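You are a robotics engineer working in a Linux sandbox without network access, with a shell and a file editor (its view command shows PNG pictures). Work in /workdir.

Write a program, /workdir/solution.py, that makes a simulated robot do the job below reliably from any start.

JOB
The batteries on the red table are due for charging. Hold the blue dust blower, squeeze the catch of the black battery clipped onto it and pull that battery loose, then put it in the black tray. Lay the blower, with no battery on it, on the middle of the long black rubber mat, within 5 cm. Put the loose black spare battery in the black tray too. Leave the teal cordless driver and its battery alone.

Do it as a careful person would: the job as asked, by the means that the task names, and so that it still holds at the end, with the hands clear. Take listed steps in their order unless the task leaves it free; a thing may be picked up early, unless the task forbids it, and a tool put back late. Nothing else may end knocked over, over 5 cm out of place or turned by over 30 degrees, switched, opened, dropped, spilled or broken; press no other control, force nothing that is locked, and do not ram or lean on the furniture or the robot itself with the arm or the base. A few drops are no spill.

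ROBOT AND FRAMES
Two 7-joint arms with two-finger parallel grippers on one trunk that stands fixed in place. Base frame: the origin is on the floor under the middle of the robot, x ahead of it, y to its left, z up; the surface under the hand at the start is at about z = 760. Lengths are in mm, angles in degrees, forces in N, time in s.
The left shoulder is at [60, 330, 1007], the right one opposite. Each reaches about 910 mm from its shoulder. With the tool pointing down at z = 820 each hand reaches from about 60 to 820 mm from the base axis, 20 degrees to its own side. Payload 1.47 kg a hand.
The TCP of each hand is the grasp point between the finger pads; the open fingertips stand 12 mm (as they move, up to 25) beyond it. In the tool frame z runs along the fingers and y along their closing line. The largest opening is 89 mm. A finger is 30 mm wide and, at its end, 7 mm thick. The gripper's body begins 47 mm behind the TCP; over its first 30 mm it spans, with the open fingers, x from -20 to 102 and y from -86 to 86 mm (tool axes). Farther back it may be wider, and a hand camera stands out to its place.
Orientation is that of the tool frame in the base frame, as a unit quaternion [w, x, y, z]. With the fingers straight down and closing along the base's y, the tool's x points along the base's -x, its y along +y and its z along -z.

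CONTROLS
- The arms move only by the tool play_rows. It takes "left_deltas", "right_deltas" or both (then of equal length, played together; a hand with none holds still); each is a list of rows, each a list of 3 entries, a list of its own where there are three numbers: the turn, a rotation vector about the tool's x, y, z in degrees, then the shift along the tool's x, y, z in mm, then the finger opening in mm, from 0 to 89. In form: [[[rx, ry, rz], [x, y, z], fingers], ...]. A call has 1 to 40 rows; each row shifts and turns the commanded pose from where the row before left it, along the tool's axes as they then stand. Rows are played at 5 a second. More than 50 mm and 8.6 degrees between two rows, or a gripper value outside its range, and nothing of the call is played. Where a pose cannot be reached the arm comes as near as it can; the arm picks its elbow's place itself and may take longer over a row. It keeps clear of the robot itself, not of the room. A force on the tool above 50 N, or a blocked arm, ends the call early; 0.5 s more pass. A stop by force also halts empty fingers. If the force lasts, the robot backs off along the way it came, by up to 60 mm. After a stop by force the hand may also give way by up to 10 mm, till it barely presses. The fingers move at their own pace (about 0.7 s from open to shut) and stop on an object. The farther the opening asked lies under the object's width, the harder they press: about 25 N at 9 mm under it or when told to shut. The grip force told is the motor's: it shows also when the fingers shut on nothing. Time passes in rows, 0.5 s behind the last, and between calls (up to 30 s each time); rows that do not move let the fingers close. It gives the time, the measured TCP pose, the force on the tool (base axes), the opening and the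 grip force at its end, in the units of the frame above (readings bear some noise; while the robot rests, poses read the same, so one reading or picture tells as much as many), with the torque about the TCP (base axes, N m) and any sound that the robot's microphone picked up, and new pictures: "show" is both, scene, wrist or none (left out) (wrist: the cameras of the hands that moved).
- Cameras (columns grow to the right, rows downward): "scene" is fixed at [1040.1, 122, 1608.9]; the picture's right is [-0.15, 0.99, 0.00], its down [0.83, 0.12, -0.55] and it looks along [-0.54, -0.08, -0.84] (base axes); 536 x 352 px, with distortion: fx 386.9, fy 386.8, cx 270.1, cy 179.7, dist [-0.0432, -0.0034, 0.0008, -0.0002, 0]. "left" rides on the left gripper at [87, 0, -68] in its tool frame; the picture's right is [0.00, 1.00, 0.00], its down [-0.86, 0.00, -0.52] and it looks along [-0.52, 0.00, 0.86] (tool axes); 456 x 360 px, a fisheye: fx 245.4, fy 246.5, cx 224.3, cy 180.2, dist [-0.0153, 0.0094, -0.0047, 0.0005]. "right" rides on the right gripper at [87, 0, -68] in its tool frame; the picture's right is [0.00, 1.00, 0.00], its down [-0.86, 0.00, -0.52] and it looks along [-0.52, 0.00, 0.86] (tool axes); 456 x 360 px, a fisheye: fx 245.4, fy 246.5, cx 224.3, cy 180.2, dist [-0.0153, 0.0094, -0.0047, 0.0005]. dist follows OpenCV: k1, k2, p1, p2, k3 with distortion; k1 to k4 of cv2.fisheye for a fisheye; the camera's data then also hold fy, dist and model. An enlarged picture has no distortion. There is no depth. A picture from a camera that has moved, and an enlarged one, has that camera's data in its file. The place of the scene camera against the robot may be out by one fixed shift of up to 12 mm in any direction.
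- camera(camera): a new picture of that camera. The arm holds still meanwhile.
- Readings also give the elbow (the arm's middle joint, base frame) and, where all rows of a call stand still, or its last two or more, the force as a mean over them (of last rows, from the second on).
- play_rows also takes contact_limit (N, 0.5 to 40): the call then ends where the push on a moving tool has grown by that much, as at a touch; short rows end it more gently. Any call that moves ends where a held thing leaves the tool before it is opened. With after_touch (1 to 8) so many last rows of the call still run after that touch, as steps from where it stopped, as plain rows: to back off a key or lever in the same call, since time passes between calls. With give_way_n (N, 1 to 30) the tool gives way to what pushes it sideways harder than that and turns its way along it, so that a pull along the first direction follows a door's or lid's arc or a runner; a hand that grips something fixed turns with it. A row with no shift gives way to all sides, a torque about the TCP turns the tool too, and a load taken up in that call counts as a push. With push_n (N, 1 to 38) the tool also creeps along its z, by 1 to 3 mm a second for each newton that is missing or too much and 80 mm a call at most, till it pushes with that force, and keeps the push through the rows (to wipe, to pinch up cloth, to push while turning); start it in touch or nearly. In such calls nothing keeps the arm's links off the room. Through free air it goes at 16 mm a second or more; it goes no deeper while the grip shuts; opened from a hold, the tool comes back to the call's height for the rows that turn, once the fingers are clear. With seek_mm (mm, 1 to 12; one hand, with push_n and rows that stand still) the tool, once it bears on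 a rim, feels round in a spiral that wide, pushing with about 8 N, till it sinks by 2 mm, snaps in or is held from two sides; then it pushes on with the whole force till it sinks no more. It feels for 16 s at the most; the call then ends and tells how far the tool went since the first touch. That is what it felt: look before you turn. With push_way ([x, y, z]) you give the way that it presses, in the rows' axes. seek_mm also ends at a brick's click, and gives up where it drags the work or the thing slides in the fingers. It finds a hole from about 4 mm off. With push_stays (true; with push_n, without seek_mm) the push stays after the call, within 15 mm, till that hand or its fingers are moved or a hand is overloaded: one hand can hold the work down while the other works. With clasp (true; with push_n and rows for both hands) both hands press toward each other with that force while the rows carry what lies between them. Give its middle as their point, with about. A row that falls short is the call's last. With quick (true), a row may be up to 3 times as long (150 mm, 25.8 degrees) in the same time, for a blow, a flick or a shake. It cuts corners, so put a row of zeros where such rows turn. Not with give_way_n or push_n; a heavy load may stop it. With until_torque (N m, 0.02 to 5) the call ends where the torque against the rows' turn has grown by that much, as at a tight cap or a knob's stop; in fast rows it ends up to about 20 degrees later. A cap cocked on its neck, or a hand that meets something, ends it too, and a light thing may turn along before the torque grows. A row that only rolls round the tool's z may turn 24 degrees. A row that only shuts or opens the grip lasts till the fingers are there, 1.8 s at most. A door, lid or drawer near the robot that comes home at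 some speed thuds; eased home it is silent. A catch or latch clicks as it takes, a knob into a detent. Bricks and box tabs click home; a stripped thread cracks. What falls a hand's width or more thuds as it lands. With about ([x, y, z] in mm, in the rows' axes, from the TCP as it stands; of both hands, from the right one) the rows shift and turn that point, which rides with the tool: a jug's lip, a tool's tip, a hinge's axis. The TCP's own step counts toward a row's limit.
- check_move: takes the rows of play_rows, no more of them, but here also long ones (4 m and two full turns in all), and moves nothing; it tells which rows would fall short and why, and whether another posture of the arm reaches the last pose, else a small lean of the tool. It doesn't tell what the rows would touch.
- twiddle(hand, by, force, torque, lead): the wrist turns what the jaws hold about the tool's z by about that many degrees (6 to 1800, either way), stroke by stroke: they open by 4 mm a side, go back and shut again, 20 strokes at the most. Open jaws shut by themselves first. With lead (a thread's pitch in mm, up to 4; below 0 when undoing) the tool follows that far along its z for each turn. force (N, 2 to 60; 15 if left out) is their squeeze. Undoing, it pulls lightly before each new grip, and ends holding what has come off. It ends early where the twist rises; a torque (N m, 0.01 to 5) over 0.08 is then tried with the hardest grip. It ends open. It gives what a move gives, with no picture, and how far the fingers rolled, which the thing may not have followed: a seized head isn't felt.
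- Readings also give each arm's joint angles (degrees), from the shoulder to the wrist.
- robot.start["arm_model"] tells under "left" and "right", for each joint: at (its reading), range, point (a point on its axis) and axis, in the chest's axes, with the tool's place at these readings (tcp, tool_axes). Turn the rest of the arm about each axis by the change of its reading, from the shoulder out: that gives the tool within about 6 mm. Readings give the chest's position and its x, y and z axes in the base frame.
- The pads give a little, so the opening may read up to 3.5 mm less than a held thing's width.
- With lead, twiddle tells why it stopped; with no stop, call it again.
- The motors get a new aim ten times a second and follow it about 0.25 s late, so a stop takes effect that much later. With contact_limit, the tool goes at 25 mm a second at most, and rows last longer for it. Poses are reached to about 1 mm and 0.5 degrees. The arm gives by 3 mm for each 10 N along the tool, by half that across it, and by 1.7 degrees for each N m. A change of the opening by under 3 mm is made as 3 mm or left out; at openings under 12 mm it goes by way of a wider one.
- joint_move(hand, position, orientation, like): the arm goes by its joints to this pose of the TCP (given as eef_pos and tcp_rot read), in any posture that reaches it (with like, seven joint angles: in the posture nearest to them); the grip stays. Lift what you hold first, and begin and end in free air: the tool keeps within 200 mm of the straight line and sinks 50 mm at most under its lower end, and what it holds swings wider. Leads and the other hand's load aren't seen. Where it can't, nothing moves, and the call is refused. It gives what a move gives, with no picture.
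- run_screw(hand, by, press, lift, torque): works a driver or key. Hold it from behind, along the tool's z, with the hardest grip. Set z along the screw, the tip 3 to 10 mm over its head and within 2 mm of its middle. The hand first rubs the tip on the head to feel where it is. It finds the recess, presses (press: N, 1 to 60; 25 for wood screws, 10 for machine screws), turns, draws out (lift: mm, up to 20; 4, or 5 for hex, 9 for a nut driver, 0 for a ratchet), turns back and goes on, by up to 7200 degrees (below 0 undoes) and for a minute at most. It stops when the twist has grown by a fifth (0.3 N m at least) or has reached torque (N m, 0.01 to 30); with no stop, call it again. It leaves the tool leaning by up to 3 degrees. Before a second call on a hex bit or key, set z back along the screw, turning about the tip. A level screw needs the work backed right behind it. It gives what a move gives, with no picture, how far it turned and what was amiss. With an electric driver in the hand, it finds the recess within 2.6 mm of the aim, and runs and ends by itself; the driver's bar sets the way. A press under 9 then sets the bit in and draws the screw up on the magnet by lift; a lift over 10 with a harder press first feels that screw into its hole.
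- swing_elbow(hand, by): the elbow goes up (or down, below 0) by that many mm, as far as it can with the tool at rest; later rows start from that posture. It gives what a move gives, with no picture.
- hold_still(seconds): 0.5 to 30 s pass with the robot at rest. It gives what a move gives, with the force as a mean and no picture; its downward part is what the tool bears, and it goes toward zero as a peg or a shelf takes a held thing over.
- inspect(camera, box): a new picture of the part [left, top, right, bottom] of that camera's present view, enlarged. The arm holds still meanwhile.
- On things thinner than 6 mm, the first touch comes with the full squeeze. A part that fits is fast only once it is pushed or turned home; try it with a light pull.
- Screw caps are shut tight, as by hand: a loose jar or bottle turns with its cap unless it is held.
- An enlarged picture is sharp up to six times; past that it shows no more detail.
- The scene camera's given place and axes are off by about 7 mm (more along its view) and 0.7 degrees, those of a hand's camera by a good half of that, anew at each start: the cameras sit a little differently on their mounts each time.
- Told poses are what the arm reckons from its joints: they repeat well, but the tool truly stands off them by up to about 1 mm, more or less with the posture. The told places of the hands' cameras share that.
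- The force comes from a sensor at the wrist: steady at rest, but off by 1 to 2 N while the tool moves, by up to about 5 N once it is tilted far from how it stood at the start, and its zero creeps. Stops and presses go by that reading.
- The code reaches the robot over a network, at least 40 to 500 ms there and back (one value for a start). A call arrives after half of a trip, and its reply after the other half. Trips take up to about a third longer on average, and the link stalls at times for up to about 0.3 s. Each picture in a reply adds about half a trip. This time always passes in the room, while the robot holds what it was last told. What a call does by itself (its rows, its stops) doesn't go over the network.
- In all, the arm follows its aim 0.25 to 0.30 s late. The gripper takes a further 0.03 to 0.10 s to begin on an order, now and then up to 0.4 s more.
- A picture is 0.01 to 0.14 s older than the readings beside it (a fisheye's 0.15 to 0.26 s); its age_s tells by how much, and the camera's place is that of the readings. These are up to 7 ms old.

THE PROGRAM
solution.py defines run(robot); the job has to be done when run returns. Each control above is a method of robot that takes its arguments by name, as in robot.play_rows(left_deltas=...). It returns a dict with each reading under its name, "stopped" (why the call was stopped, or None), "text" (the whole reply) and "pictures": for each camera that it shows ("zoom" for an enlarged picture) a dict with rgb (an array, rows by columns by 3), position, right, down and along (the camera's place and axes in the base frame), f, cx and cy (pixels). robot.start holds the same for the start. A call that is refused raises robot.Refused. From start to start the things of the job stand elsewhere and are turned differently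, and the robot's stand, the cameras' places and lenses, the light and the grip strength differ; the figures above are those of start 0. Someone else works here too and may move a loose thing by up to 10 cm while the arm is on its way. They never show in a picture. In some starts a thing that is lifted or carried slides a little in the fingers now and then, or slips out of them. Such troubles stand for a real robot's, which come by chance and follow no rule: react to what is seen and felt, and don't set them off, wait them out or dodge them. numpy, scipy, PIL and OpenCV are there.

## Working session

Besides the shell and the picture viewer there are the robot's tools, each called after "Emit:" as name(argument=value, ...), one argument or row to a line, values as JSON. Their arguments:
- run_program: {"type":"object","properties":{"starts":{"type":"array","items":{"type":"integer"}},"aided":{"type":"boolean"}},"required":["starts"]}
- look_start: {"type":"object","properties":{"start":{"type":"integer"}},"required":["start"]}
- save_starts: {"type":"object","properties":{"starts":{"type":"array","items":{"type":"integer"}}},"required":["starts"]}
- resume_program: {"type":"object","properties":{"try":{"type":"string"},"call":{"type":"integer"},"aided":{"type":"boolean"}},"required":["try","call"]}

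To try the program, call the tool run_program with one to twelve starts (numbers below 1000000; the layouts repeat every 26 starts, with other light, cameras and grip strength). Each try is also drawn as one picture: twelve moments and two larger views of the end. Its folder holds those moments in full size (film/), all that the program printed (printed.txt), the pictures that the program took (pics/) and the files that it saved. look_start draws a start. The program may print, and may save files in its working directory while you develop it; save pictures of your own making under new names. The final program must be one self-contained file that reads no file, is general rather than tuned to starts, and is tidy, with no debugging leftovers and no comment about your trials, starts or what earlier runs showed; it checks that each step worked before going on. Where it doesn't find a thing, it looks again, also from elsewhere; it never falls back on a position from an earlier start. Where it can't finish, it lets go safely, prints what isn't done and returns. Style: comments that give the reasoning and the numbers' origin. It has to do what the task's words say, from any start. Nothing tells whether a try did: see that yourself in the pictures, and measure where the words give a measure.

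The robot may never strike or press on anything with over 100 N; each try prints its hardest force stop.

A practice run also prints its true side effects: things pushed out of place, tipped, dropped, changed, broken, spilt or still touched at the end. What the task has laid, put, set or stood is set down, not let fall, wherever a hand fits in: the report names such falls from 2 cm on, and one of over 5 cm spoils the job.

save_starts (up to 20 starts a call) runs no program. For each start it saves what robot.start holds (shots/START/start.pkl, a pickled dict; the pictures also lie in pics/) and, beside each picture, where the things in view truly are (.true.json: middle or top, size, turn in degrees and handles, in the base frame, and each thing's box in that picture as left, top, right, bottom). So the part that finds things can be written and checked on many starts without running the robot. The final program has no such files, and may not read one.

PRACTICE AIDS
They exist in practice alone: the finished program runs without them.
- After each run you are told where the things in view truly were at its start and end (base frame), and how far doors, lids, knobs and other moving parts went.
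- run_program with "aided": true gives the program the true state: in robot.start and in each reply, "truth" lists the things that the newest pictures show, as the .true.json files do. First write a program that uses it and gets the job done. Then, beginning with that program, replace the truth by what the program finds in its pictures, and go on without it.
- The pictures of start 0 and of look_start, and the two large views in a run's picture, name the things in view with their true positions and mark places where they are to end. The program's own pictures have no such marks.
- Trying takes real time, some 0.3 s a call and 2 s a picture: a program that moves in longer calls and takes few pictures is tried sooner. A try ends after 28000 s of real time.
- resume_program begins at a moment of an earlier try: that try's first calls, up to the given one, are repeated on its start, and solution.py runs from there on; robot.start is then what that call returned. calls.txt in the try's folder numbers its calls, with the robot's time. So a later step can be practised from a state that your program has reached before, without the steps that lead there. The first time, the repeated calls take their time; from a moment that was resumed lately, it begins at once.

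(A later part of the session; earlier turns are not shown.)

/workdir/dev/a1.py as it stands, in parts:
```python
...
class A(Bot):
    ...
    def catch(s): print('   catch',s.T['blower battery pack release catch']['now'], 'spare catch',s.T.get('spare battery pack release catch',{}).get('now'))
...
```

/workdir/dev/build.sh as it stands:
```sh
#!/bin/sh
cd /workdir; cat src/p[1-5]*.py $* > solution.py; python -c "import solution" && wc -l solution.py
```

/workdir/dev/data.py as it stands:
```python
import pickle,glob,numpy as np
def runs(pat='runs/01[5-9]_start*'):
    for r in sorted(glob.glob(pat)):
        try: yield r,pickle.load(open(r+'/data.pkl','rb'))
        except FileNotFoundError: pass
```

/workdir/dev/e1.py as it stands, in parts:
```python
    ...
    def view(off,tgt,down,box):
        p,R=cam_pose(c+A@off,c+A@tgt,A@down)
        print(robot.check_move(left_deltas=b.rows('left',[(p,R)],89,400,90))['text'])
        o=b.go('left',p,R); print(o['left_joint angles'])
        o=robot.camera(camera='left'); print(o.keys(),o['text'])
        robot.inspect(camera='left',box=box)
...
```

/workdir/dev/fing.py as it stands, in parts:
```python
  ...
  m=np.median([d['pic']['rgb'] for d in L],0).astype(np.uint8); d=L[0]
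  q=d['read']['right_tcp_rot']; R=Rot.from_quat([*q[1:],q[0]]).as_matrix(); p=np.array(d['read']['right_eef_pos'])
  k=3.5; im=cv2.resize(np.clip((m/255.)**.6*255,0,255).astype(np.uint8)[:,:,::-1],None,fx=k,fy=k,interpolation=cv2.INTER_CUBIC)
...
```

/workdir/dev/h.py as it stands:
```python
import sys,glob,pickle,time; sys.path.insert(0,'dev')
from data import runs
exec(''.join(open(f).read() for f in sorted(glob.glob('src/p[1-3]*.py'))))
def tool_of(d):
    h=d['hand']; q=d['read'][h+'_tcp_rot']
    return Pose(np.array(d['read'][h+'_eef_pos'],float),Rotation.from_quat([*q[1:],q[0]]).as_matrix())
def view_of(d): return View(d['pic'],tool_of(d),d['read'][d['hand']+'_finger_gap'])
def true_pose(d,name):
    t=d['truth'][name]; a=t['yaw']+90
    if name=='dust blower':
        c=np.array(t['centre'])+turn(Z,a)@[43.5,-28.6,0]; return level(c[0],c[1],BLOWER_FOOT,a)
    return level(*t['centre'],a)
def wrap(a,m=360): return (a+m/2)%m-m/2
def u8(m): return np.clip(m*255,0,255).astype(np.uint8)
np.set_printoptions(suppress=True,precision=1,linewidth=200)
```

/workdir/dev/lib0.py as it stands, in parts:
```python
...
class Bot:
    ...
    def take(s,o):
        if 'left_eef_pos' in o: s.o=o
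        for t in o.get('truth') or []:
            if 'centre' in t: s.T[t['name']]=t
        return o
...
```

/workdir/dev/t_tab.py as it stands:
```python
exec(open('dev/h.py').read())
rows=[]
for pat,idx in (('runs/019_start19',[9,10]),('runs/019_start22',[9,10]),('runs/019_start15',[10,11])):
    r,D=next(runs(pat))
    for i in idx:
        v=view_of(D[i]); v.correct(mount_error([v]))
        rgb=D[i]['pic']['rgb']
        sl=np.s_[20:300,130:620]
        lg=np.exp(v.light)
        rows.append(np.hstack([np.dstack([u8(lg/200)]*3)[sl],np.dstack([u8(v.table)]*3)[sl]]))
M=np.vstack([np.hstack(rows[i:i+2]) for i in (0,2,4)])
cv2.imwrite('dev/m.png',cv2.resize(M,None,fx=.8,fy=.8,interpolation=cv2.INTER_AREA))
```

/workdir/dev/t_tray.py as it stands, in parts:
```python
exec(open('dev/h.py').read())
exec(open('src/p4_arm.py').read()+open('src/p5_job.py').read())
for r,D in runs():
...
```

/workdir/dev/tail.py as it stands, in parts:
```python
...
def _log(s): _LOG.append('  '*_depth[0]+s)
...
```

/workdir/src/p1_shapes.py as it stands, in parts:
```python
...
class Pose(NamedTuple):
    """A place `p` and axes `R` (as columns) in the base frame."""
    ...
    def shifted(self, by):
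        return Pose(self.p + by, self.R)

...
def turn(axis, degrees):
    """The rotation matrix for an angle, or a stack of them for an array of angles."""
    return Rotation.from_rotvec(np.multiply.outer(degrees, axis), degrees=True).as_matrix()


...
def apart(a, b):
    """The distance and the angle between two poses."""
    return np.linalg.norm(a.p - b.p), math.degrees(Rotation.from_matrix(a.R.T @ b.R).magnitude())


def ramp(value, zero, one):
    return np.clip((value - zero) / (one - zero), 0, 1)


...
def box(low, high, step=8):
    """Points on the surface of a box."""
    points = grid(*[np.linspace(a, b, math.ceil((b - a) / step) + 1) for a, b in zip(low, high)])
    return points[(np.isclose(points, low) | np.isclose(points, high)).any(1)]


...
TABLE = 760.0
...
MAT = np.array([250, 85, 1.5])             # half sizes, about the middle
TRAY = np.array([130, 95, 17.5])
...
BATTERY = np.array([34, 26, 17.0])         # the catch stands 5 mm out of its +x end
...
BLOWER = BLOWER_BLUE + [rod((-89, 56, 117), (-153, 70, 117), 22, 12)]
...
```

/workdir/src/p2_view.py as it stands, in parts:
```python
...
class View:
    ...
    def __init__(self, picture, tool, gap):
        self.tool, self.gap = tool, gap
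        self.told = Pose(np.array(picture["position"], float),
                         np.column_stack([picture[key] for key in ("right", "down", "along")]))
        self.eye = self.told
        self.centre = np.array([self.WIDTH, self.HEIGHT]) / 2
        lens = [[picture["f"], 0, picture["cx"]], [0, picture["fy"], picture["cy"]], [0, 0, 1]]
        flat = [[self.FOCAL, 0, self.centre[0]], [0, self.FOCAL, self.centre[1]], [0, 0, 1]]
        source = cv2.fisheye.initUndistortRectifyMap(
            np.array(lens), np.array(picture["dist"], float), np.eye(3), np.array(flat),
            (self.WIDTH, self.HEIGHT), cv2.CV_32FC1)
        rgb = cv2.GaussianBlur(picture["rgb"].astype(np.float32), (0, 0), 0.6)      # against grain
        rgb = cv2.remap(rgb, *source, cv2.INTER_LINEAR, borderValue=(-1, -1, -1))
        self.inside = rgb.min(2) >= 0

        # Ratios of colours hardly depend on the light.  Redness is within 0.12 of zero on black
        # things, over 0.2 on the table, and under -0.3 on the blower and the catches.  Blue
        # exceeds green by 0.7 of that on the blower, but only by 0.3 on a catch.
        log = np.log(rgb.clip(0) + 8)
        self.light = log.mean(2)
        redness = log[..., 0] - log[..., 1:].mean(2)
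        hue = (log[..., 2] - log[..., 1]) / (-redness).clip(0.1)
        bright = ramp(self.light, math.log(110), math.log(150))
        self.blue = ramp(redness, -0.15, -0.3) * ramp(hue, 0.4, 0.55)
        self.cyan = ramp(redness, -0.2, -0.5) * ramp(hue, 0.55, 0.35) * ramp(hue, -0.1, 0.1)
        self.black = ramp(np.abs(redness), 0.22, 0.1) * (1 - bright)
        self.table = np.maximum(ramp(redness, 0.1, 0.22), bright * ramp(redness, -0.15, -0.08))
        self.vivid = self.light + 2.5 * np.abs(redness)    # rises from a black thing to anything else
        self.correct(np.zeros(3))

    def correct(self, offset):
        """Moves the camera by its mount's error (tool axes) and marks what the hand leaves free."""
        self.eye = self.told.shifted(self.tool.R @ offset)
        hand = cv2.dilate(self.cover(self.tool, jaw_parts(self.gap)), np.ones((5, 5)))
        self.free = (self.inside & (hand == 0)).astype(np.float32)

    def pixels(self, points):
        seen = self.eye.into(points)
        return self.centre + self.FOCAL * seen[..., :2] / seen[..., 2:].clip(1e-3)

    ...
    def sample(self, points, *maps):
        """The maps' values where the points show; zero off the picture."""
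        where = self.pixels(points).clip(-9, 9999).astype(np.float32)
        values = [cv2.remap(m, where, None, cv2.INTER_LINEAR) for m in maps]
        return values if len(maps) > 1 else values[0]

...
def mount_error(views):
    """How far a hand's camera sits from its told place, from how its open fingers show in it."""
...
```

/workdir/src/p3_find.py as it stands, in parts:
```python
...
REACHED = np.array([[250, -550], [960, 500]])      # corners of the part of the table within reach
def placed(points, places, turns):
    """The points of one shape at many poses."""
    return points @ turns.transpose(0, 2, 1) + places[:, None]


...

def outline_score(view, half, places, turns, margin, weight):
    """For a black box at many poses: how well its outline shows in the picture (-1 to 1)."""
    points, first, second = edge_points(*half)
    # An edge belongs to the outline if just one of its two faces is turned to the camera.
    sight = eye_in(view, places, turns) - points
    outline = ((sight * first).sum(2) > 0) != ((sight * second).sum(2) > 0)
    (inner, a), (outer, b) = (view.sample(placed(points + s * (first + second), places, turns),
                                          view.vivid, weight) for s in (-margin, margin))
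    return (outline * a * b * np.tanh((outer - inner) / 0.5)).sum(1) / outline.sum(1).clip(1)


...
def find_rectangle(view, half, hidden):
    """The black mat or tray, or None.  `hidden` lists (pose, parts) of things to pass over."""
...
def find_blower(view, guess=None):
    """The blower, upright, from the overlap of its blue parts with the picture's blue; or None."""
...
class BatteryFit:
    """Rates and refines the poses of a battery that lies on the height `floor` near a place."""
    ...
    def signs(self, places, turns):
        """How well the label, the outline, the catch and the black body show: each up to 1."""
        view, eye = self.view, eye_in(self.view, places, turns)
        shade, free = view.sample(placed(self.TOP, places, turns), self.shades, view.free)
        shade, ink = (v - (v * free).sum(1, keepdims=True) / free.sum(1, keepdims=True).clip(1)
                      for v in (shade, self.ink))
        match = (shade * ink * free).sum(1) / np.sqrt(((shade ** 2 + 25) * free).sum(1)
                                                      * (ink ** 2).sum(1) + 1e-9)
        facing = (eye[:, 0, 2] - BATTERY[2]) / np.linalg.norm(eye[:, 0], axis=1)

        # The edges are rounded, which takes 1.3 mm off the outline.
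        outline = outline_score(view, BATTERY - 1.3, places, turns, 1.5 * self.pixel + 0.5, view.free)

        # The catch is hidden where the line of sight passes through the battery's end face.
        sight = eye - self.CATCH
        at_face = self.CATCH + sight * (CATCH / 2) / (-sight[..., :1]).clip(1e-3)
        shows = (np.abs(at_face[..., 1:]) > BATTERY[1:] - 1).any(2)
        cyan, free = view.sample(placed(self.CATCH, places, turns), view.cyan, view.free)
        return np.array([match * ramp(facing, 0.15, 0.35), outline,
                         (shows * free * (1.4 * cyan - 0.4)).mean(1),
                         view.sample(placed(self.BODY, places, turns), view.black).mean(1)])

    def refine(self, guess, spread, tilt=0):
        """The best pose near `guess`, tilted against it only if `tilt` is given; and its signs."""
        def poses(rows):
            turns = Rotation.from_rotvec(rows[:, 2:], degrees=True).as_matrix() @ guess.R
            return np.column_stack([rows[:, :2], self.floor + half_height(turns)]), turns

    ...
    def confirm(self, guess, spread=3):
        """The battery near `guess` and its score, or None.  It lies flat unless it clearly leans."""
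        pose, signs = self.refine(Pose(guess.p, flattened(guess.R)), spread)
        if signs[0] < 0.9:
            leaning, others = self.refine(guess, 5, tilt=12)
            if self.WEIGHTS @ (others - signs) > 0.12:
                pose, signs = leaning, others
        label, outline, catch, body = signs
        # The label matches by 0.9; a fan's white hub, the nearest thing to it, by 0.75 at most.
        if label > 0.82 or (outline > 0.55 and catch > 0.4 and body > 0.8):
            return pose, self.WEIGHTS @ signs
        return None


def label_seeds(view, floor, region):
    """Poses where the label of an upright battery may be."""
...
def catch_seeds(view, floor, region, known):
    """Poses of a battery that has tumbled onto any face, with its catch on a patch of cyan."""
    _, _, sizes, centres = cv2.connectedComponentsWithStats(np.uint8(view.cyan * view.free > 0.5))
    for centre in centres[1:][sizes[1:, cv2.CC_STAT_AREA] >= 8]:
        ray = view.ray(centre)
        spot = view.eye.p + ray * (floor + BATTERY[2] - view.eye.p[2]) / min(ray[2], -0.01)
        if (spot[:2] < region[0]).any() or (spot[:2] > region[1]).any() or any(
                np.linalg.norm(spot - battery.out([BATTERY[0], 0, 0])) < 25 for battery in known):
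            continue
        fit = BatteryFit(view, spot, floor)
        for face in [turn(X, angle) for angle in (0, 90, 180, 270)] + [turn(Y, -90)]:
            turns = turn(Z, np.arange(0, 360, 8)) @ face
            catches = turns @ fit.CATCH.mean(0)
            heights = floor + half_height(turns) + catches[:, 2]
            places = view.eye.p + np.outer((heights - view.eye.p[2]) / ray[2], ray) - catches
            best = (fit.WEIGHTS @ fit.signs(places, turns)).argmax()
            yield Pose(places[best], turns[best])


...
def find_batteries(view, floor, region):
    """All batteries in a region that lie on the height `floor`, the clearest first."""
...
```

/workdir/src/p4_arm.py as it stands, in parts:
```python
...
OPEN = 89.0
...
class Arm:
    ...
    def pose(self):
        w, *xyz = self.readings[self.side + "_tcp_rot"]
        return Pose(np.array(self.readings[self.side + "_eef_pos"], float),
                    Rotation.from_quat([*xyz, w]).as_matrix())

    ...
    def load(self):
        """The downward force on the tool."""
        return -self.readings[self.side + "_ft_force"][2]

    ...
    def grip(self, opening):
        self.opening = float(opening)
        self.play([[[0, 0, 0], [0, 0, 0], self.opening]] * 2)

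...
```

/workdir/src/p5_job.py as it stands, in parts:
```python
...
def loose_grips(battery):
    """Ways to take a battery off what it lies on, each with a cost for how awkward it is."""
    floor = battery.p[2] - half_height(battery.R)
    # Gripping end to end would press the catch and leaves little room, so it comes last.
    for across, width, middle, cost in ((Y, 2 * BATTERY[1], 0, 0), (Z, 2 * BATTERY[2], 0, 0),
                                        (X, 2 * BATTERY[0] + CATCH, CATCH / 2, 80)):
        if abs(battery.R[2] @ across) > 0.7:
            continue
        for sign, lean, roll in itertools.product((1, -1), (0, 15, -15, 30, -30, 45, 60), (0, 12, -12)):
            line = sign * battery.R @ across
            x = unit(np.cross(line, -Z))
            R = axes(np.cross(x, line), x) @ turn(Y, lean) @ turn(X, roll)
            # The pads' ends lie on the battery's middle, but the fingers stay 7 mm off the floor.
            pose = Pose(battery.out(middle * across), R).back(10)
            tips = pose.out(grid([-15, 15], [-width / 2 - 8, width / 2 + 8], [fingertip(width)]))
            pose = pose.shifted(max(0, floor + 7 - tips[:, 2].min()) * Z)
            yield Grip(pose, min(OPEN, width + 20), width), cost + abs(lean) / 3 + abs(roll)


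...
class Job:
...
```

```bash
cd /workdir; python - <<'E'
def sub(f,a,b):
    s=open(f).read(); assert s.count(a)==1,(f,a,s.count(a)); open(f,'w').write(s.replace(a,b))
V='src/p2_view.py'
sub(V,"""        # Ratios of colours hardly depend on the light.  Redness is within 0.12 of zero on black
        # things, over 0.2 on the table, and under -0.3 on the blower and the catches.  Blue
        # exceeds green by 0.7 of that on the blower, but only by 0.3 on a catch.
        log = np.log(rgb.clip(0) + 8)
        self.light = log.mean(2)
        redness""","""        # Ratios of colours hardly depend on the light, once the cast that all grey things share
        # is taken off.  Redness is then within 0.06 of zero on black things, 0.35 on the table
        # (0.1 in its sheen), and under -0.3 on the blower and the catches.  Blue exceeds green by
        # 0.7 of that on the blower, but only by 0.3 on a catch.
        log = np.log(rgb.clip(0) + 8)
        self.light = log.mean(2)
        log -= self.light[..., None]
        log -= np.median(log[self.inside & (np.ptp(log, axis=2) < 0.25)], axis=0)
        redness""")
sub(V,"self.black = ramp(np.abs(redness), 0.22, 0.1)","self.black = ramp(np.abs(redness), 0.18, 0.07)")
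sub(V,"np.maximum(ramp(redness, 0.1, 0.22),","np.maximum(ramp(redness, 0.03, 0.12),")
E
python dev/t_tab.py; awk '/> gather/,/pick =/' runs/019_start15/log.txt | cut -c1-170 | head -20; grep -n "find_batteries(761\|LOOK\|battery_near" runs/019_start15/log.txt | cut -c1-200 | sed -n 10,32p
```

```text
> gather(2)
  in_tray(<457.0 -6.3 778.5 h8.8 z>) = False
  in_tray(<372.9 -162.3 788.0 h-14.5 z[0.26, 0.0, 0.97]>) = True
  > pick(<457.0 -6.3 778.5 h8.8 z>)
    choose_grip(<457.0 -6.3 778.5 h8.8 z>) = [right, Grip(<462.2 -7.7 801.0 h8.8 z[-0.52, 0.13, -0.85]> w52), [25.0, 38.5, 5.6, 91.6, 19.0, 74.8, 15.4]]
    jump(right, <485.6 -44.3 1090.0 h8.8 z[-0.52, 0.13, -0.85]>, [20.1, 33.1, 6.0, 52.6, 19.1, 118.5, 25.8]) = None | t172.1 <485.0 -44.7 1089.5 h8.6 z[-0.51, 0.13, -0.85
    > close_in(right, Grip(<462.2 -7.7 801.0 h8.8 z[-0.52, 0.13, -0.85]> w52), <457.0 -6.3 778.5 h8.8 z>)
      grip(right, 72.0) = None | t173.4 <485.3 -44.5 1090.0 h8.8 z[-0.51, 0.13, -0.85]> F[0.2, -0.1, 0.0] gap72.0 q[21, 33, 5, 53, 19, 118, 26]
      move(right, <518.9 -22.0 894.2 h8.8 z[-0.52, 0.13, -0.85]>, touch=4) = True | t182.1 <518.2 -21.1 894.2 h8.8 z[-0.51, 0.13, -0.85]> F[-0.2, -0.1, 0.2] gap72.0 q[22,
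      LOOK 12
      battery_near(<457.0 -6.3 778.5 h8.8 z>, 761.5, [<372.9 -162.3 788.0 h-14.5 z[0.26, 0.0, 0.97]>]) = <462.8 -6.7 778.5 h7.9 z>
      move(right, <491.1 -14.3 839.1 h7.9 z[-0.51, 0.14, -0.85]>, touch=4) = True | t185.6 <490.6 -14.2 839.7 h8.0 z[-0.52, 0.14, -0.84]> F[0.1, 0.1, 0.5] gap72.0 q[23, 3
      LOOK 13
        find_batteries(761.5, [[332.8, -136.7], [592.8, 123.3]]) = [] cpu1.5
      battery_near(<462.8 -6.7 778.5 h7.9 z>, 761.5, [<372.9 -162.3 788.0 h-14.5 z[0.26, 0.0, 0.97]>]) = None cpu1.6
      move(right, <524.4 -23.3 894.2 h7.9 z[-0.51, 0.14, -0.85]>, touch=8) = True | t190.9 <525.2 -23.8 894.2 h7.9 z[-0.51, 0.14, -0.85]> F[0.3, 0.2, 0.0] gap72.0 q[22, 4
    close_in = [None, False] cpu1.8
  pick = None cpu2.3
96:    LOOK 6
97:    battery_near(<502.6 116.0 926.0 h-12.7 z>, 909.0, [<457.3 -6.4 778.5 h8.4 z>]) = <502.9 115.5 926.0 h-12.8 z>
99:    LOOK 7
100:    battery_near(<502.9 115.5 926.0 h-12.8 z>, 909.0, [<457.3 -6.4 778.5 h8.4 z>]) = <503.2 115.3 926.0 h-12.6 z>
124:  LOOK 8
127:  battery_near(<375.1 -166.6 780.0 h-12.4 z>, 761.5, [<457.3 -6.4 778.5 h8.4 z>]) = <372.9 -162.3 778.5 h-13.4 z>
150:    LOOK 9
154:    find_batteries(761.5, [[250, -550], [960, 500]]) = [<369.1 -165.7 778.5 h-16.1 z>, <455.9 -4.2 778.5 h1.5 z>] cpu2.2
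158:    LOOK 10
160:    find_batteries(761.5, [[250, -550], [960, 500]]) = [<457.2 -4.7 778.5 h8.4 z>, <372.8 -164.2 778.5 h-13.7 z>] cpu1.8
163:    LOOK 11
164:    find_batteries(761.5, [[250, -550], [960, 500]]) = [<457.0 -6.3 778.5 h8.8 z>, <372.9 -162.3 788.0 h-14.5 z[0.26, 0.0, 0.97]>] cpu1.8
178:      LOOK 12
179:      battery_near(<457.0 -6.3 778.5 h8.8 z>, 761.5, [<372.9 -162.3 788.0 h-14.5 z[0.26, 0.0, 0.97]>]) = <462.8 -6.7 778.5 h7.9 z>
181:      LOOK 13
182:        find_batteries(761.5, [[332.8, -136.7], [592.8, 123.3]]) = [] cpu1.5
183:      battery_near(<462.8 -6.7 778.5 h7.9 z>, 761.5, [<372.9 -162.3 788.0 h-14.5 z[0.26, 0.0, 0.97]>]) = None cpu1.6
192:    LOOK 14
196:    find_batteries(761.5, [[250, -550], [960, 500]]) = [<369.4 -165.8 778.5 h-13.9 z>, <456.3 -4.4 778.5 h0.8 z>] cpu1.9
200:    LOOK 15
202:    find_batteries(761.5, [[250, -550], [960, 500]]) = [<457.2 -5.0 778.5 h8.6 z>, <372.7 -164.3 778.5 h-12.0 z>] cpu1.9
205:    LOOK 16
206:    find_batteries(761.5, [[250, -550], [960, 500]]) = [<457.6 -6.1 778.5 h9.2 z>, <372.7 -164.5 778.5 h-17.7 z>] cpu2.5
```

View /workdir/dev/m.png

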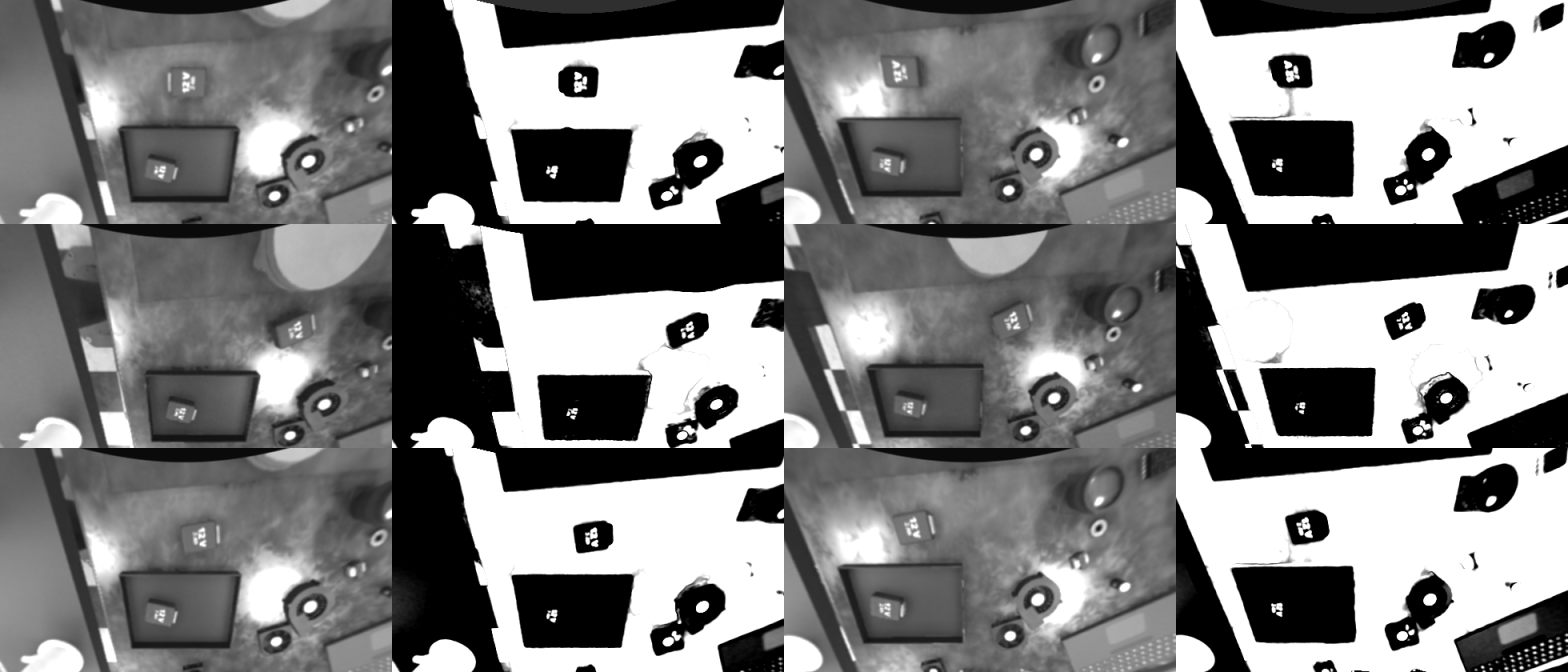

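```bash
cd /workdir; python - <<'E'
def sub(f,a,b):
    s=open(f).read(); assert s.count(a)==1,(f,a,s.count(a)); open(f,'w').write(s.replace(a,b))
sub('src/p3_find.py',"""            if self.WEIGHTS @ (others - signs) > 0.12:
""","""            # Propped on the tray's rim or on its fellow it leans by 28 degrees or more.
            if self.WEIGHTS @ (others - signs) > 0.12 and np.abs(leaning.R[2]).max() < math.cos(math.radians(20)):
""")
sub('src/p5_job.py',"(0, 15, -15, 30, -30, 45, 60), (0, 12, -12)):","(-15, 0, 15, 30, 45), (0, 12, -12)):")
sub('src/p5_job.py',"""        for sign, lean, roll in""","""        # Leaning further toward the camera's side, the hand would see the label edge-on.
        for sign, lean, roll in""")
E
cat > dev/t_all.py <<'E'
exec(open('dev/h.py').read())
from multiprocessing import Pool
def one(r):
    D=pickle.load(open(r+'/data.pkl','rb')); out=[]; fv={'left':[],'right':[]}; errs=[]
    for i,d in enumerate(D):
        v=view_of(d)
        if v.gap>88 and v.tool.p[2]>1070 and len(fv[d['hand']])<4: fv[d['hand']].append(v)
        if not fv[d['hand']]: continue
        v.correct(mount_error(fv[d['hand']]))
        if v.tool.p[2]<1140: continue
        T={n:true_pose(d,n) for n in('spare battery pack','blower battery pack') if n in d['truth'] and d['truth'][n]['centre'][2]<800}
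        found=find_batteries(v,TABLE+1.5,REACHED)
        for f in found:
            n=min(T,key=lambda n:apart(f,T[n])[0],default=None)
            if n is None or apart(f,T[n])[0]>9 or apart(f,T[n])[1]>10: out.append('%s %d %s BAD %s %s'%(r,i,d['hand'],f.p,n and np.round(apart(f,T[n]))))
            else: errs.append(apart(f,T[n]))
        for n,t in T.items():
            vis=v.sample(t.out(BatteryFit.TOP)[None],v.free).mean()
            if vis>.95 and d['hand']=='right' and not any(apart(f,t)[0]<20 for f in found): out.append('%s %d %s MISS %s'%(r,i,d['hand'],n))
        if d['hand']=='left':
            b=find_blower(v); e=b and apart(b,true_pose(d,'dust blower'))
            m=find_rectangle(v,MAT,[(b,BLOWER)] if b else []); t=true_pose(d,'rubber bench mat'); em=m and apart(m,t)
            if not e or e[0]>8 or e[1]>4 or not em or em[0]>8: out.append('%s %d blower %s mat %s'%(r,i,e,em))
        elif 'ticket tray' in d['truth'] and v.tool.p[0]<480 and 'rubber bench mat' in d['truth']:
            m=find_rectangle(v,TRAY,[(true_pose(d,'rubber bench mat'),[box(-MAT,MAT,50)])]); em=m and apart(m,true_pose(d,'ticket tray'))
            if not em or em[0]>6: out.append('%s %d tray %s'%(r,i,em))
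    return out,errs
if __name__=='__main__':
    cv2.setNumThreads(1); E=[]
    for out,errs in Pool(2).imap(one,sorted(glob.glob(sys.argv[1]))):
        E+=errs
        for o in out: print(o)
    print(len(E),np.percentile(E,[50,95,100],axis=0).T)
E
time OMP_NUM_THREADS=1 python dev/t_all.py 'runs/01[89]*'
```

```text
runs/019_start12 1 right BAD [724.1  10.6 778.5] [9. 1.]
runs/019_start12 1 tray (np.float64(6.741638322602374), 0.19052130959474115)
runs/019_start12 10 right BAD [723.5  10.8 778.5] [9. 1.]
runs/019_start12 10 tray (np.float64(6.5305534225639414), 0.25604141012133064)
runs/019_start12 16 tray (np.float64(7.1743291379655405), 0.28868493609351725)
runs/019_start13 15 right BAD [ 582.3 -114.7  790.6] [11. 22.]
runs/019_start20 1 tray (np.float64(7.032935912674216), 0.20407469089843344)
runs/019_start20 9 tray (np.float64(7.114439687738948), 0.17180212410658574)
runs/019_start20 15 tray (np.float64(6.920459906096756), 0.03605356900575524)
runs/019_start22 8 left BAD [ 408.7 -219.9  778.5] [11.  0.]
runs/019_start22 14 left BAD [ 525.8 -220.8  778.5] [9. 6.]
runs/019_start22 14 left BAD [ 410.6 -221.   778.5] [10.  2.]
runs/019_start3 8 left BAD [642.9 -51.5 778.5] [10.  3.]
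runs/019_start3 8 left BAD [ 374.4 -212.3  778.5] [10.  1.]
runs/019_start3 14 left BAD [ 483.6 -209.3  778.5] [9. 4.]
159 [[3.2 6.8 8.8]
 [1.4 4.6 7.3]]
real	2m7.992s
user	3m58.297s
sys	0m3.856s
```

```bash
cd /workdir; cat > dev/t_lean.py <<'E'
exec(open('dev/h.py').read())
np.set_printoptions(precision=2)
ims=[]
for pat,i,n in eval(sys.argv[1]):
    r,D=next(runs(pat)); d=D[i] if isinstance(i,int) else [x for x in D if x['tag']==i[1] and x['hand']==i[0]][0]
    v=view_of(d); v.correct(mount_error([v])); t=true_pose(d,n+' battery pack'); print(pat,i,d['truth'][n+' battery pack'])
    seeds=label_seeds(v,761.5,t.p[:2]+[[-100],[100]]); s=min(seeds,key=lambda s:apart(s,t)[0]); print('seed',s.p,s.heading)
    f=BatteryFit(v,s.p,761.5)
    a,sa=f.refine(s,3); b,sb=f.refine(s,5,12); print(a.p,a.heading,sa,f.WEIGHTS@sa); print(b.p,b.heading,b.R[:,2],sb,f.WEIGHTS@sb)
    c=v.pixels(t.p); K=8
    im=cv2.resize(cv2.getRectSubPix(u8(np.exp(v.light)/200),(70,70),tuple(c)),None,fx=K,fy=K,interpolation=cv2.INTER_CUBIC); im=np.dstack([im]*3)
    for p,col in((a,(0,255,0)),(b,(0,0,255))):
        h=cv2.convexHull(np.int32((v.pixels(p.out(box(-BATTERY,BATTERY,99)))-c+35)*K)); cv2.polylines(im,[h],True,col,1)
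    ims.append(im)
cv2.imwrite('dev/m.png',np.hstack(ims))
E
python dev/t_lean.py "[('runs/019_start13',15,'spare'),('runs/019_start15',11,'blower'),('runs/017_start22',('right','final'),'spare')]"
```

```text
runs/019_start13 15 {'name': 'spare battery pack', 'centre': [583.0, -118.0, 780.0], 'size': [52.0, 68.0, 34.0], 'yaw': 82.0, 'tilt': 0, 'foot_top_z': [763.0, 797.0]}
seed [ 580.5 -117.5  778.5] 172.0
[ 580.67 -117.71  778.5 ] 174.06594486845566 [ 0.9  -0.19  1.    0.84] 1.3581824140889303
[ 583.03 -115.28  790.25] 174.33665354117508 [-0.37  0.05  0.93] [0.9  0.09 1.   1.  ] 1.543920054606029
runs/019_start15 11 {'name': 'blower battery pack', 'centre': [371.0, -167.0, 780.0], 'size': [52.0, 68.0, 34.0], 'yaw': -103.0, 'tilt': 0, 'foot_top_z': [763.0, 797.0]}
seed [ 373.  -165.   778.5] -12.0
[ 371.97 -165.26  778.5 ] -16.318639373018655 [ 0.89 -0.01  1.    0.88] 1.4534306875297
[ 372.91 -162.09  788.18] -14.505776589204507 [ 0.26 -0.    0.97] [0.94 0.2  1.   0.99] 1.641235398394721
runs/017_start22 ('right', 'final') {'name': 'spare battery pack', 'centre': [537.0, -157.0, 796.0], 'size': [52.0, 68.0, 34.0], 'yaw': 0.0, 'tilt': 33, 'foot_top_z': [763.0, 829.0]}
seed [ 537.5 -174.5  778.5] 100.0
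[ 537.64 -175.13  778.5 ] 93.79986769107043 [ 0.75 -0.27  1.    0.68] 1.1177513216223036
[ 537.54 -178.35  794.51] 88.65266360357377 [-0.08  0.47  0.88] [0.7  0.07 1.   0.86] 1.2928641455514092
```

View /workdir/dev/m.png

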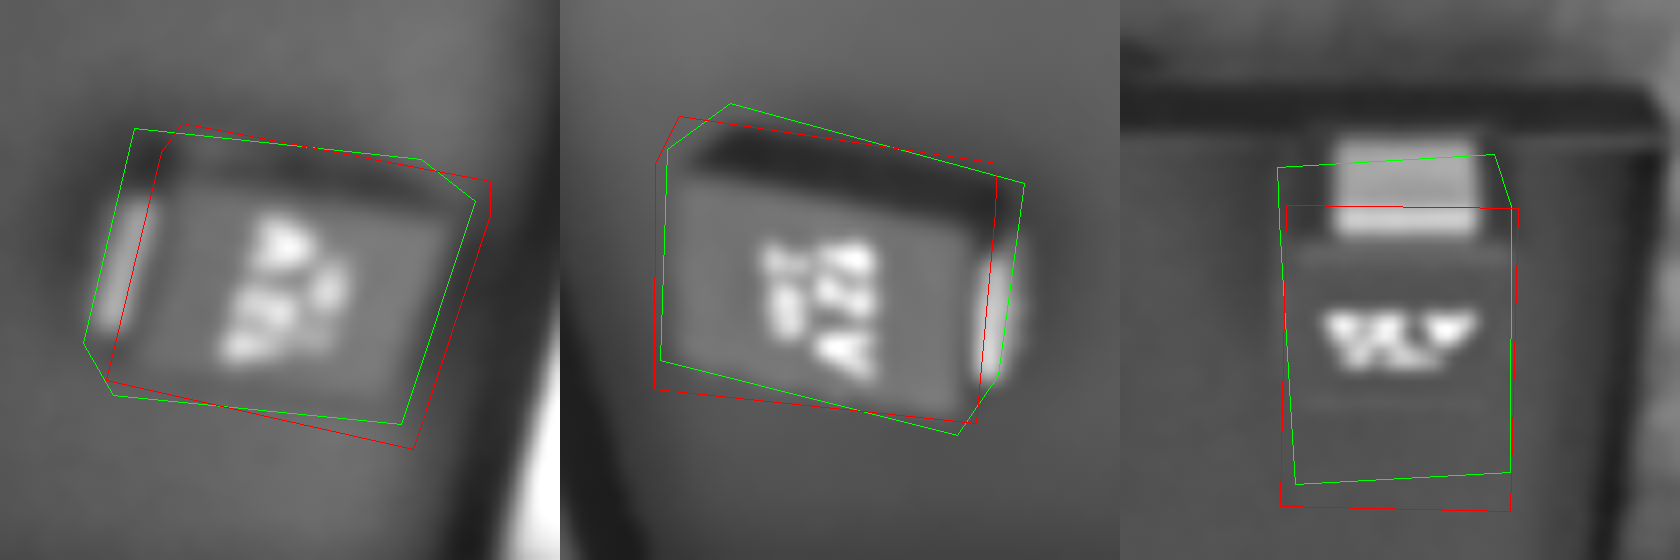

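```bash
cd /workdir; python - <<'E'
def sub(f,a,b):
    s=open(f).read(); assert s.count(a)==1,(f,a,s.count(a)); open(f,'w').write(s.replace(a,b))
F='src/p3_find.py'
sub(F,'''def outline_score(view, half, places, turns, margin, weight):
    """For a black box at many poses: how well its outline shows in the picture (-1 to 1)."""''',
'''def outline_score(view, half, places, turns, margin, weight, on_black=False):
    """For a black box at many poses: how well its outline shows in the picture (-1 to 1).

    With `on_black` it may lie on another black thing, which can be lighter or darker than itself."""''')
sub(F,"""    (inner, a), (outer, b) = (view.sample(placed(points + s * (first + second), places, turns),
                                          view.vivid, weight) for s in (-margin, margin))
    return (outline * a * b * np.tanh((outer - inner) / 0.5)).sum(1) / outline.sum(1).clip(1)
""","""    (inner, a, _), (outer, b, black) = (view.sample(placed(points + s * (first + second), places, turns),
                                                    view.vivid, weight, view.black) for s in (-margin, margin))
    step = np.tanh((outer - inner) / 0.5)
    if on_black:
        step += black * (np.tanh(np.abs(outer - inner) / 0.25) - step)
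    return (outline * a * b * step).sum(1) / outline.sum(1).clip(1)
""")
sub(F,"1.5 * self.pixel + 0.5, view.free)","1.5 * self.pixel + 0.5, view.free, True)")
sub(F,"if signs[0] < 0.9:","if signs[0] < 0.87:")
sub(F,"for face in [turn(X, angle) for angle in (0, 90, 180, 270)] + [turn(Y, -90)]:","for face in [*turn(X, [0, 90, 180, 270, 38, -38]), *turn(Y, [-90, -30, 30])]:")
E
python dev/t_lean.py "[('runs/019_start13',15,'spare'),('runs/019_start15',11,'blower')]" | grep -v name
cat > dev/drop.py <<'E'


# ======== fault injection: let the battery fall on the way
_carry=Job.carry_battery; _count=[0]
def _drop(self,arm,battery,slot,room):
    _count[0]+=1
    rng=np.random.default_rng(int(abs(arm.robot.start['right_eef_pos'][0]*10+arm.robot.start['left_eef_pos'][1]*1000))+_count[0])
    if _count[0] not in DROPS: return _carry(self,arm,battery,slot,room)
    move=arm.move; calls=[]
    def cut(*poses,**k):
        calls.append(1)
        if len(calls)==1: return move(*poses,**k)
        n=int(rng.integers(max(1,len(poses)//4),len(poses)+1)); move(*poses[:n],**k)
        a=rng.uniform(10,60); up=Pose(arm.pose.p+15*Z,arm.pose.R@turn(Y,a))
        move(up,touch=4); _log('DROP at %d/%d turn %d'%(n,len(poses),a)); arm.grip(OPEN); move(arm.pose.shifted(20*Z)); arm.grip(0); return False
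    arm.move=cut
    try: return _carry(self,arm,battery,slot,room)
    finally: del arm.move
Job.carry_battery=_drop
DROPS=(1,3)
E
dev/build.sh dev/tail.py dev/drop.py
```

```text
seed [ 580.5 -117.5  778.5] 172.0
[ 580.2  -117.74  778.5 ] 169.08453419339824 [0.9  0.38 1.   0.82] 1.641098198720387
[ 582.48 -115.55  787.95] 171.48894836837374 [-0.29  0.04  0.95] [0.9  0.59 1.   0.98] 1.7892252794333865
seed [ 373.  -165.   778.5] -12.0
[ 371.94 -165.38  778.5 ] -15.538328723878264 [0.9  0.73 1.   0.87] 1.8267261513641904
[ 372.96 -162.28  785.54] -17.629051133089614 [ 0.2  -0.04  0.98] [0.94 0.85 1.   0.97] 1.9619611510208674
1230 solution.py
```

Emit:
run_program(
  starts=[0,1,2,6,7,8],
  aided=true,
)

```text
start 0: the program ran to its end; ended at 644 s after 218 calls; force stops 0; side effects: blower pack was dropped, not set down; picture: runs/020_start0/film.png
truly, at the start (base frame, mm): dust blower middle [700.0, 214.0, 836.0], turned -98.0 degrees; blower battery pack middle [750.0, 171.0, 926.0], turned -98.0 degrees; ticket tray top [470.0, -170.0, 763.0], turned -90.0 degrees; rubber bench mat middle [585.0, 165.0, 761.0], turned -86.0 degrees; spare battery pack middle [623.0, -22.0, 777.0], turned -6.0 degrees; ticket tray middle [470.0, -170.0, 777.0], turned -90.0 degrees; spare battery pack release catch middle [627.0, 14.0, 778.0], turned to -0.0 degrees (shut 0.0, open 14.0); dust blower trigger middle [750.0, 254.0, 836.0], slid to -0.0 (shut 0.0, open 5.0); blower battery pack release catch middle [787.0, 166.0, 927.0], turned to -0.0 degrees (shut 0.0, open 14.0); axial fan middle [510.0, -370.0, 771.0], turned -75.0 degrees
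truly, at the end (base frame, mm): dust blower middle [514.0, 167.0, 836.0], turned -104.0 degrees; blower battery pack middle [513.0, 11.0, 777.0], turned 31.0 degrees; ticket tray top [470.0, -170.0, 763.0], turned -90.0 degrees; rubber bench mat middle [585.0, 165.0, 761.0], turned -86.0 degrees; spare battery pack middle [623.0, -22.0, 777.0], turned -6.0 degrees; dust blower trigger middle [567.0, 202.0, 836.0], slid to -0.0 (shut 0.0, open 5.0); axial fan middle [510.0, -370.0, 771.0], turned -75.0 degrees; loose lamp door middle [450.0, -503.0, 770.0], turned -94.0 degrees; ticket tray middle [470.0, -170.0, 777.0], turned -90.0 degrees; white lamp carton middle [450.0, -630.0, 788.0], turned -94.0 degrees; main board middle [650.0, -440.0, 767.0], turned -10.0 degrees
truly, parts that move: spare battery pack release catch turns from 0 (shut) to 14 (open) degrees: -0 at the start, -0 to -0 on the way, -0 at the end; dust blower trigger slides from 0 (shut) to 5 (open) mm: -0 at the start, -0 to -0 on the way, -0 at the end; blower battery pack release catch turns from 0 (shut) to 14 (open) degrees: -0 at the start, -0 to 13.5 on the way, -0 at the end
Stopped, as a battery can't be brought into the tray.  Not done: the blower's battery pulled off and put in the tray; the blower laid on the middle of the mat; the spare battery put in the tray; a last check that the blower still lies in place.

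start 1: the program ran to its end; ended at 363 s after 136 calls; force stops 0; side effects: none; picture: runs/020_start1/film.png
truly, at the start (base frame, mm): dust blower middle [650.0, 214.0, 836.0], turned -98.0 degrees; blower battery pack middle [700.0, 171.0, 926.0], turned -98.0 degrees; ticket tray top [420.0, -170.0, 763.0], turned -90.0 degrees; rubber bench mat middle [535.0, 165.0, 761.0], turned -86.0 degrees; spare battery pack middle [596.0, -20.0, 777.0], turned -84.0 degrees; ticket tray middle [420.0, -170.0, 777.0], turned -90.0 degrees; spare battery pack release catch middle [633.0, -16.0, 778.0], turned to -0.0 degrees (shut 0.0, open 14.0)
truly, at the end (base frame, mm): dust blower middle [518.0, 179.0, 836.0], turned -103.0 degrees; blower battery pack middle [375.0, -168.0, 780.0], turned -136.0 degrees; ticket tray top [420.0, -170.0, 763.0], turned -90.0 degrees; rubber bench mat middle [536.0, 165.0, 761.0], turned -86.0 degrees; spare battery pack middle [488.0, -170.0, 780.0], turned -105.0 degrees; axial fan middle [460.0, -370.0, 771.0], turned -75.0 degrees; dust blower trigger middle [571.0, 215.0, 836.0], slid to -0.0 (shut 0.0, open 5.0); loose lamp door middle [400.0, -503.0, 770.0], turned -94.0 degrees; blower battery pack release catch middle [401.0, -195.0, 781.0], turned to -0.0 degrees (shut 0.0, open 14.0); main board middle [600.0, -440.0, 767.0], turned -10.0 degrees; spare battery pack release catch middle [524.0, -180.0, 781.0], turned to -0.0 degrees (shut 0.0, open 14.0); ticket tray middle [420.0, -170.0, 777.0], turned -90.0 degrees; white lamp carton middle [400.0, -630.0, 788.0], turned -94.0 degrees
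truly, parts that move: spare battery pack release catch turns from 0 (shut) to 14 (open) degrees: -0 at the start, -0 to -0 on the way, -0 at the end; blower battery pack release catch turns from 0 (shut) to 14 (open) degrees: -0 at the start, -0 to 13.2 on the way, -0 at the end; dust blower trigger slides from 0 (shut) to 5 (open) mm: -0 at the start, -0 to -0 on the way, -0 at the end

start 2: the program ran to its end; ended at 280 s after 107 calls; force stops 0; side effects: none; picture: runs/020_start2/film.png
truly, at the start (base frame, mm): dust blower middle [700.0, 214.0, 836.0], turned -98.0 degrees; blower battery pack middle [750.0, 171.0, 926.0], turned -98.0 degrees; ticket tray top [470.0, -170.0, 763.0], turned -90.0 degrees; rubber bench mat middle [585.0, 165.0, 761.0], turned -86.0 degrees; spare battery pack middle [568.0, -13.0, 777.0], turned 1.0 degrees; ticket tray middle [470.0, -170.0, 777.0], turned -90.0 degrees
truly, at the end (base frame, mm): dust blower middle [570.0, 181.0, 836.0], turned -103.0 degrees; blower battery pack middle [411.0, -136.0, 780.0], turned -132.0 degrees; ticket tray top [470.0, -170.0, 763.0], turned -90.0 degrees; rubber bench mat middle [586.0, 165.0, 761.0], turned -86.0 degrees; spare battery pack middle [514.0, -195.0, 780.0], turned 2.0 degrees; axial fan middle [510.0, -370.0, 771.0], turned -75.0 degrees; dust blower trigger middle [623.0, 217.0, 836.0], slid to -0.0 (shut 0.0, open 5.0); loose lamp door middle [450.0, -503.0, 770.0], turned -94.0 degrees; blower battery pack release catch middle [438.0, -161.0, 781.0], turned to -0.0 degrees (shut 0.0, open 14.0); ticket tray middle [470.0, -170.0, 777.0], turned -90.0 degrees; spare battery pack release catch middle [514.0, -159.0, 781.0],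 turned to -0.0 degrees (shut 0.0, open 14.0); white lamp carton middle [450.0, -630.0, 788.0], turned -94.0 degrees; main board middle [650.0, -440.0, 767.0], turned -10.0 degrees
truly, parts that move: blower battery pack release catch turns from 0 (shut) to 14 (open) degrees: -0 at the start, -0 to 13.4 on the way, -0 at the end; dust blower trigger slides from 0 (shut) to 5 (open) mm: -0 at the start, -0 to -0 on the way, -0 at the end; spare battery pack release catch turns from 0 (shut) to 14 (open) degrees: -0 at the start, -0 to -0 on the way, -0 at the end

start 6: the program ran to its end; ended at 327 s after 116 calls; force stops 0; side effects: none; picture: runs/020_start6/film.png
truly, at the start (base frame, mm): dust blower middle [700.0, 264.0, 836.0], turned -98.0 degrees; blower battery pack middle [750.0, 221.0, 926.0], turned -98.0 degrees; ticket tray top [470.0, -120.0, 763.0], turned -90.0 degrees; rubber bench mat middle [585.0, 215.0, 761.0], turned -86.0 degrees; spare battery pack middle [536.0, 41.0, 777.0], turned 174.0 degrees; ticket tray middle [470.0, -120.0, 777.0], turned -90.0 degrees; spare battery pack release catch middle [532.0, 4.0, 778.0], turned to -0.0 degrees (shut 0.0, open 14.0); axial fan middle [510.0, -320.0, 771.0], turned -75.0 degrees
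truly, at the end (base frame, mm): dust blower middle [571.0, 230.0, 836.0], turned -104.0 degrees; blower battery pack middle [433.0, -66.0, 780.0], turned -92.0 degrees; ticket tray top [470.0, -119.0, 763.0], turned -90.0 degrees; rubber bench mat middle [585.0, 215.0, 761.0], turned -86.0 degrees; spare battery pack middle [512.0, -145.0, 780.0], turned 179.0 degrees; dust blower trigger middle [624.0, 266.0, 836.0], slid to -0.0 (shut 0.0, open 5.0); loose lamp door middle [450.0, -453.0, 770.0], turned -94.0 degrees; axial fan middle [510.0, -320.0, 771.0], turned -75.0 degrees; white lamp carton middle [450.0, -580.0, 788.0], turned -94.0 degrees; spare battery pack release catch middle [512.0, -182.0, 781.0], turned to -0.0 degrees (shut 0.0, open 14.0); main board middle [650.0, -390.0, 767.0], turned -10.0 degrees
truly, parts that move: spare battery pack release catch turns from 0 (shut) to 14 (open) degrees: -0 at the start, -0 to -0 on the way, -0 at the end; blower battery pack release catch turns from 0 (shut) to 14 (open) degrees: -0 at the start, -0 to 13.7 on the way, -0 at the end; dust blower trigger slides from 0 (shut) to 5 (open) mm: -0 at the start, -0 to -0 on the way, -0 at the end

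start 7: the program ran to its end; ended at 423 s after 171 calls; force stops 0; side effects: fan was pushed out of place; ticket tray was pushed out of place; picture: runs/020_start7/film.png
truly, at the start (base frame, mm): dust blower middle [750.0, 214.0, 836.0], turned -98.0 degrees; blower battery pack middle [800.0, 171.0, 926.0], turned -98.0 degrees; ticket tray top [520.0, -170.0, 763.0], turned -90.0 degrees; rubber bench mat middle [635.0, 165.0, 761.0], turned -86.0 degrees; spare battery pack middle [727.0, 15.0, 777.0], turned 56.0 degrees; ticket tray middle [520.0, -170.0, 777.0], turned -90.0 degrees; spare battery pack release catch middle [697.0, 36.0, 778.0], turned to -0.0 degrees (shut 0.0, open 14.0)
truly, at the end (base frame, mm): dust blower middle [622.0, 183.0, 836.0], turned -102.0 degrees; blower battery pack middle [470.0, -259.0, 780.0], turned -73.0 degrees; ticket tray top [528.0, -304.0, 763.0], turned -80.0 degrees; rubber bench mat middle [635.0, 165.0, 761.0], turned -86.0 degrees; spare battery pack middle [589.0, -293.0, 780.0], turned 100.0 degrees; spare battery pack release catch middle [553.0, -300.0, 781.0], turned to -0.0 degrees (shut 0.0, open 14.0); blower battery pack release catch middle [505.0, -248.0, 781.0], turned to -0.0 degrees (shut 0.0, open 14.0); ticket tray middle [528.0, -304.0, 777.0], turned -80.0 degrees; axial fan middle [568.0, -425.0, 771.0], turned -80.0 degrees; loose lamp door middle [500.0, -503.0, 770.0], turned -94.0 degrees; dust blower trigger middle [675.0, 221.0, 836.0], slid to -0.0 (shut 0.0, open 5.0); white lamp carton middle [500.0, -630.0, 788.0], turned -94.0 degrees
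truly, parts that move: spare battery pack release catch turns from 0 (shut) to 14 (open) degrees: -0 at the start, -0 to -0 on the way, -0 at the end; blower battery pack release catch turns from 0 (shut) to 14 (open) degrees: -0 at the start, -0 to 13.7 on the way, -0 at the end; dust blower trigger slides from 0 (shut) to 5 (open) mm: -0 at the start, -0 to -0 on the way, -0 at the end

start 8: the program ran to its end; ended at 216 s after 83 calls; force stops 0; side effects: none; picture: runs/020_start8/film.png
truly, at the start (base frame, mm): dust blower middle [700.0, 164.0, 836.0], turned -98.0 degrees; blower battery pack middle [750.0, 121.0, 926.0], turned -98.0 degrees; ticket tray top [470.0, -220.0, 763.0], turned -90.0 degrees; rubber bench mat middle [585.0, 115.0, 761.0], turned -86.0 degrees; spare battery pack middle [475.0, -36.0, 777.0], turned -60.0 degrees; ticket tray middle [470.0, -220.0, 777.0], turned -90.0 degrees; spare battery pack release catch middle [507.0, -18.0, 778.0], turned to -0.0 degrees (shut 0.0, open 14.0)
truly, at the end (base frame, mm): dust blower middle [570.0, 130.0, 836.0], turned -103.0 degrees; blower battery pack middle [427.0, -186.0, 789.0], turned -123.0 degrees; ticket tray top [470.0, -220.0, 763.0], turned -90.0 degrees; rubber bench mat middle [586.0, 115.0, 761.0], turned -86.0 degrees; spare battery pack middle [475.0, -36.0, 777.0], turned -60.0 degrees; axial fan middle [510.0, -420.0, 771.0], turned -75.0 degrees; ticket tray middle [470.0, -220.0, 777.0], turned -90.0 degrees; blower battery pack release catch middle [459.0, -168.0, 789.0], turned to -0.0 degrees (shut 0.0, open 14.0); loose lamp door middle [450.0, -553.0, 770.0], turned -94.0 degrees; dust blower trigger middle [623.0, 166.0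, 836.0], slid to -0.0 (shut 0.0, open 5.0)
truly, parts that move: spare battery pack release catch turns from 0 (shut) to 14 (open) degrees: -0 at the start, -0 to -0 on the way, -0 at the end; blower battery pack release catch turns from 0 (shut) to 14 (open) degrees: -0 at the start, -0 to 14 on the way, -0 at the end; dust blower trigger slides from 0 (shut) to 5 (open) mm: -0 at the start, -0 to -0 on the way, -0 at the end
```

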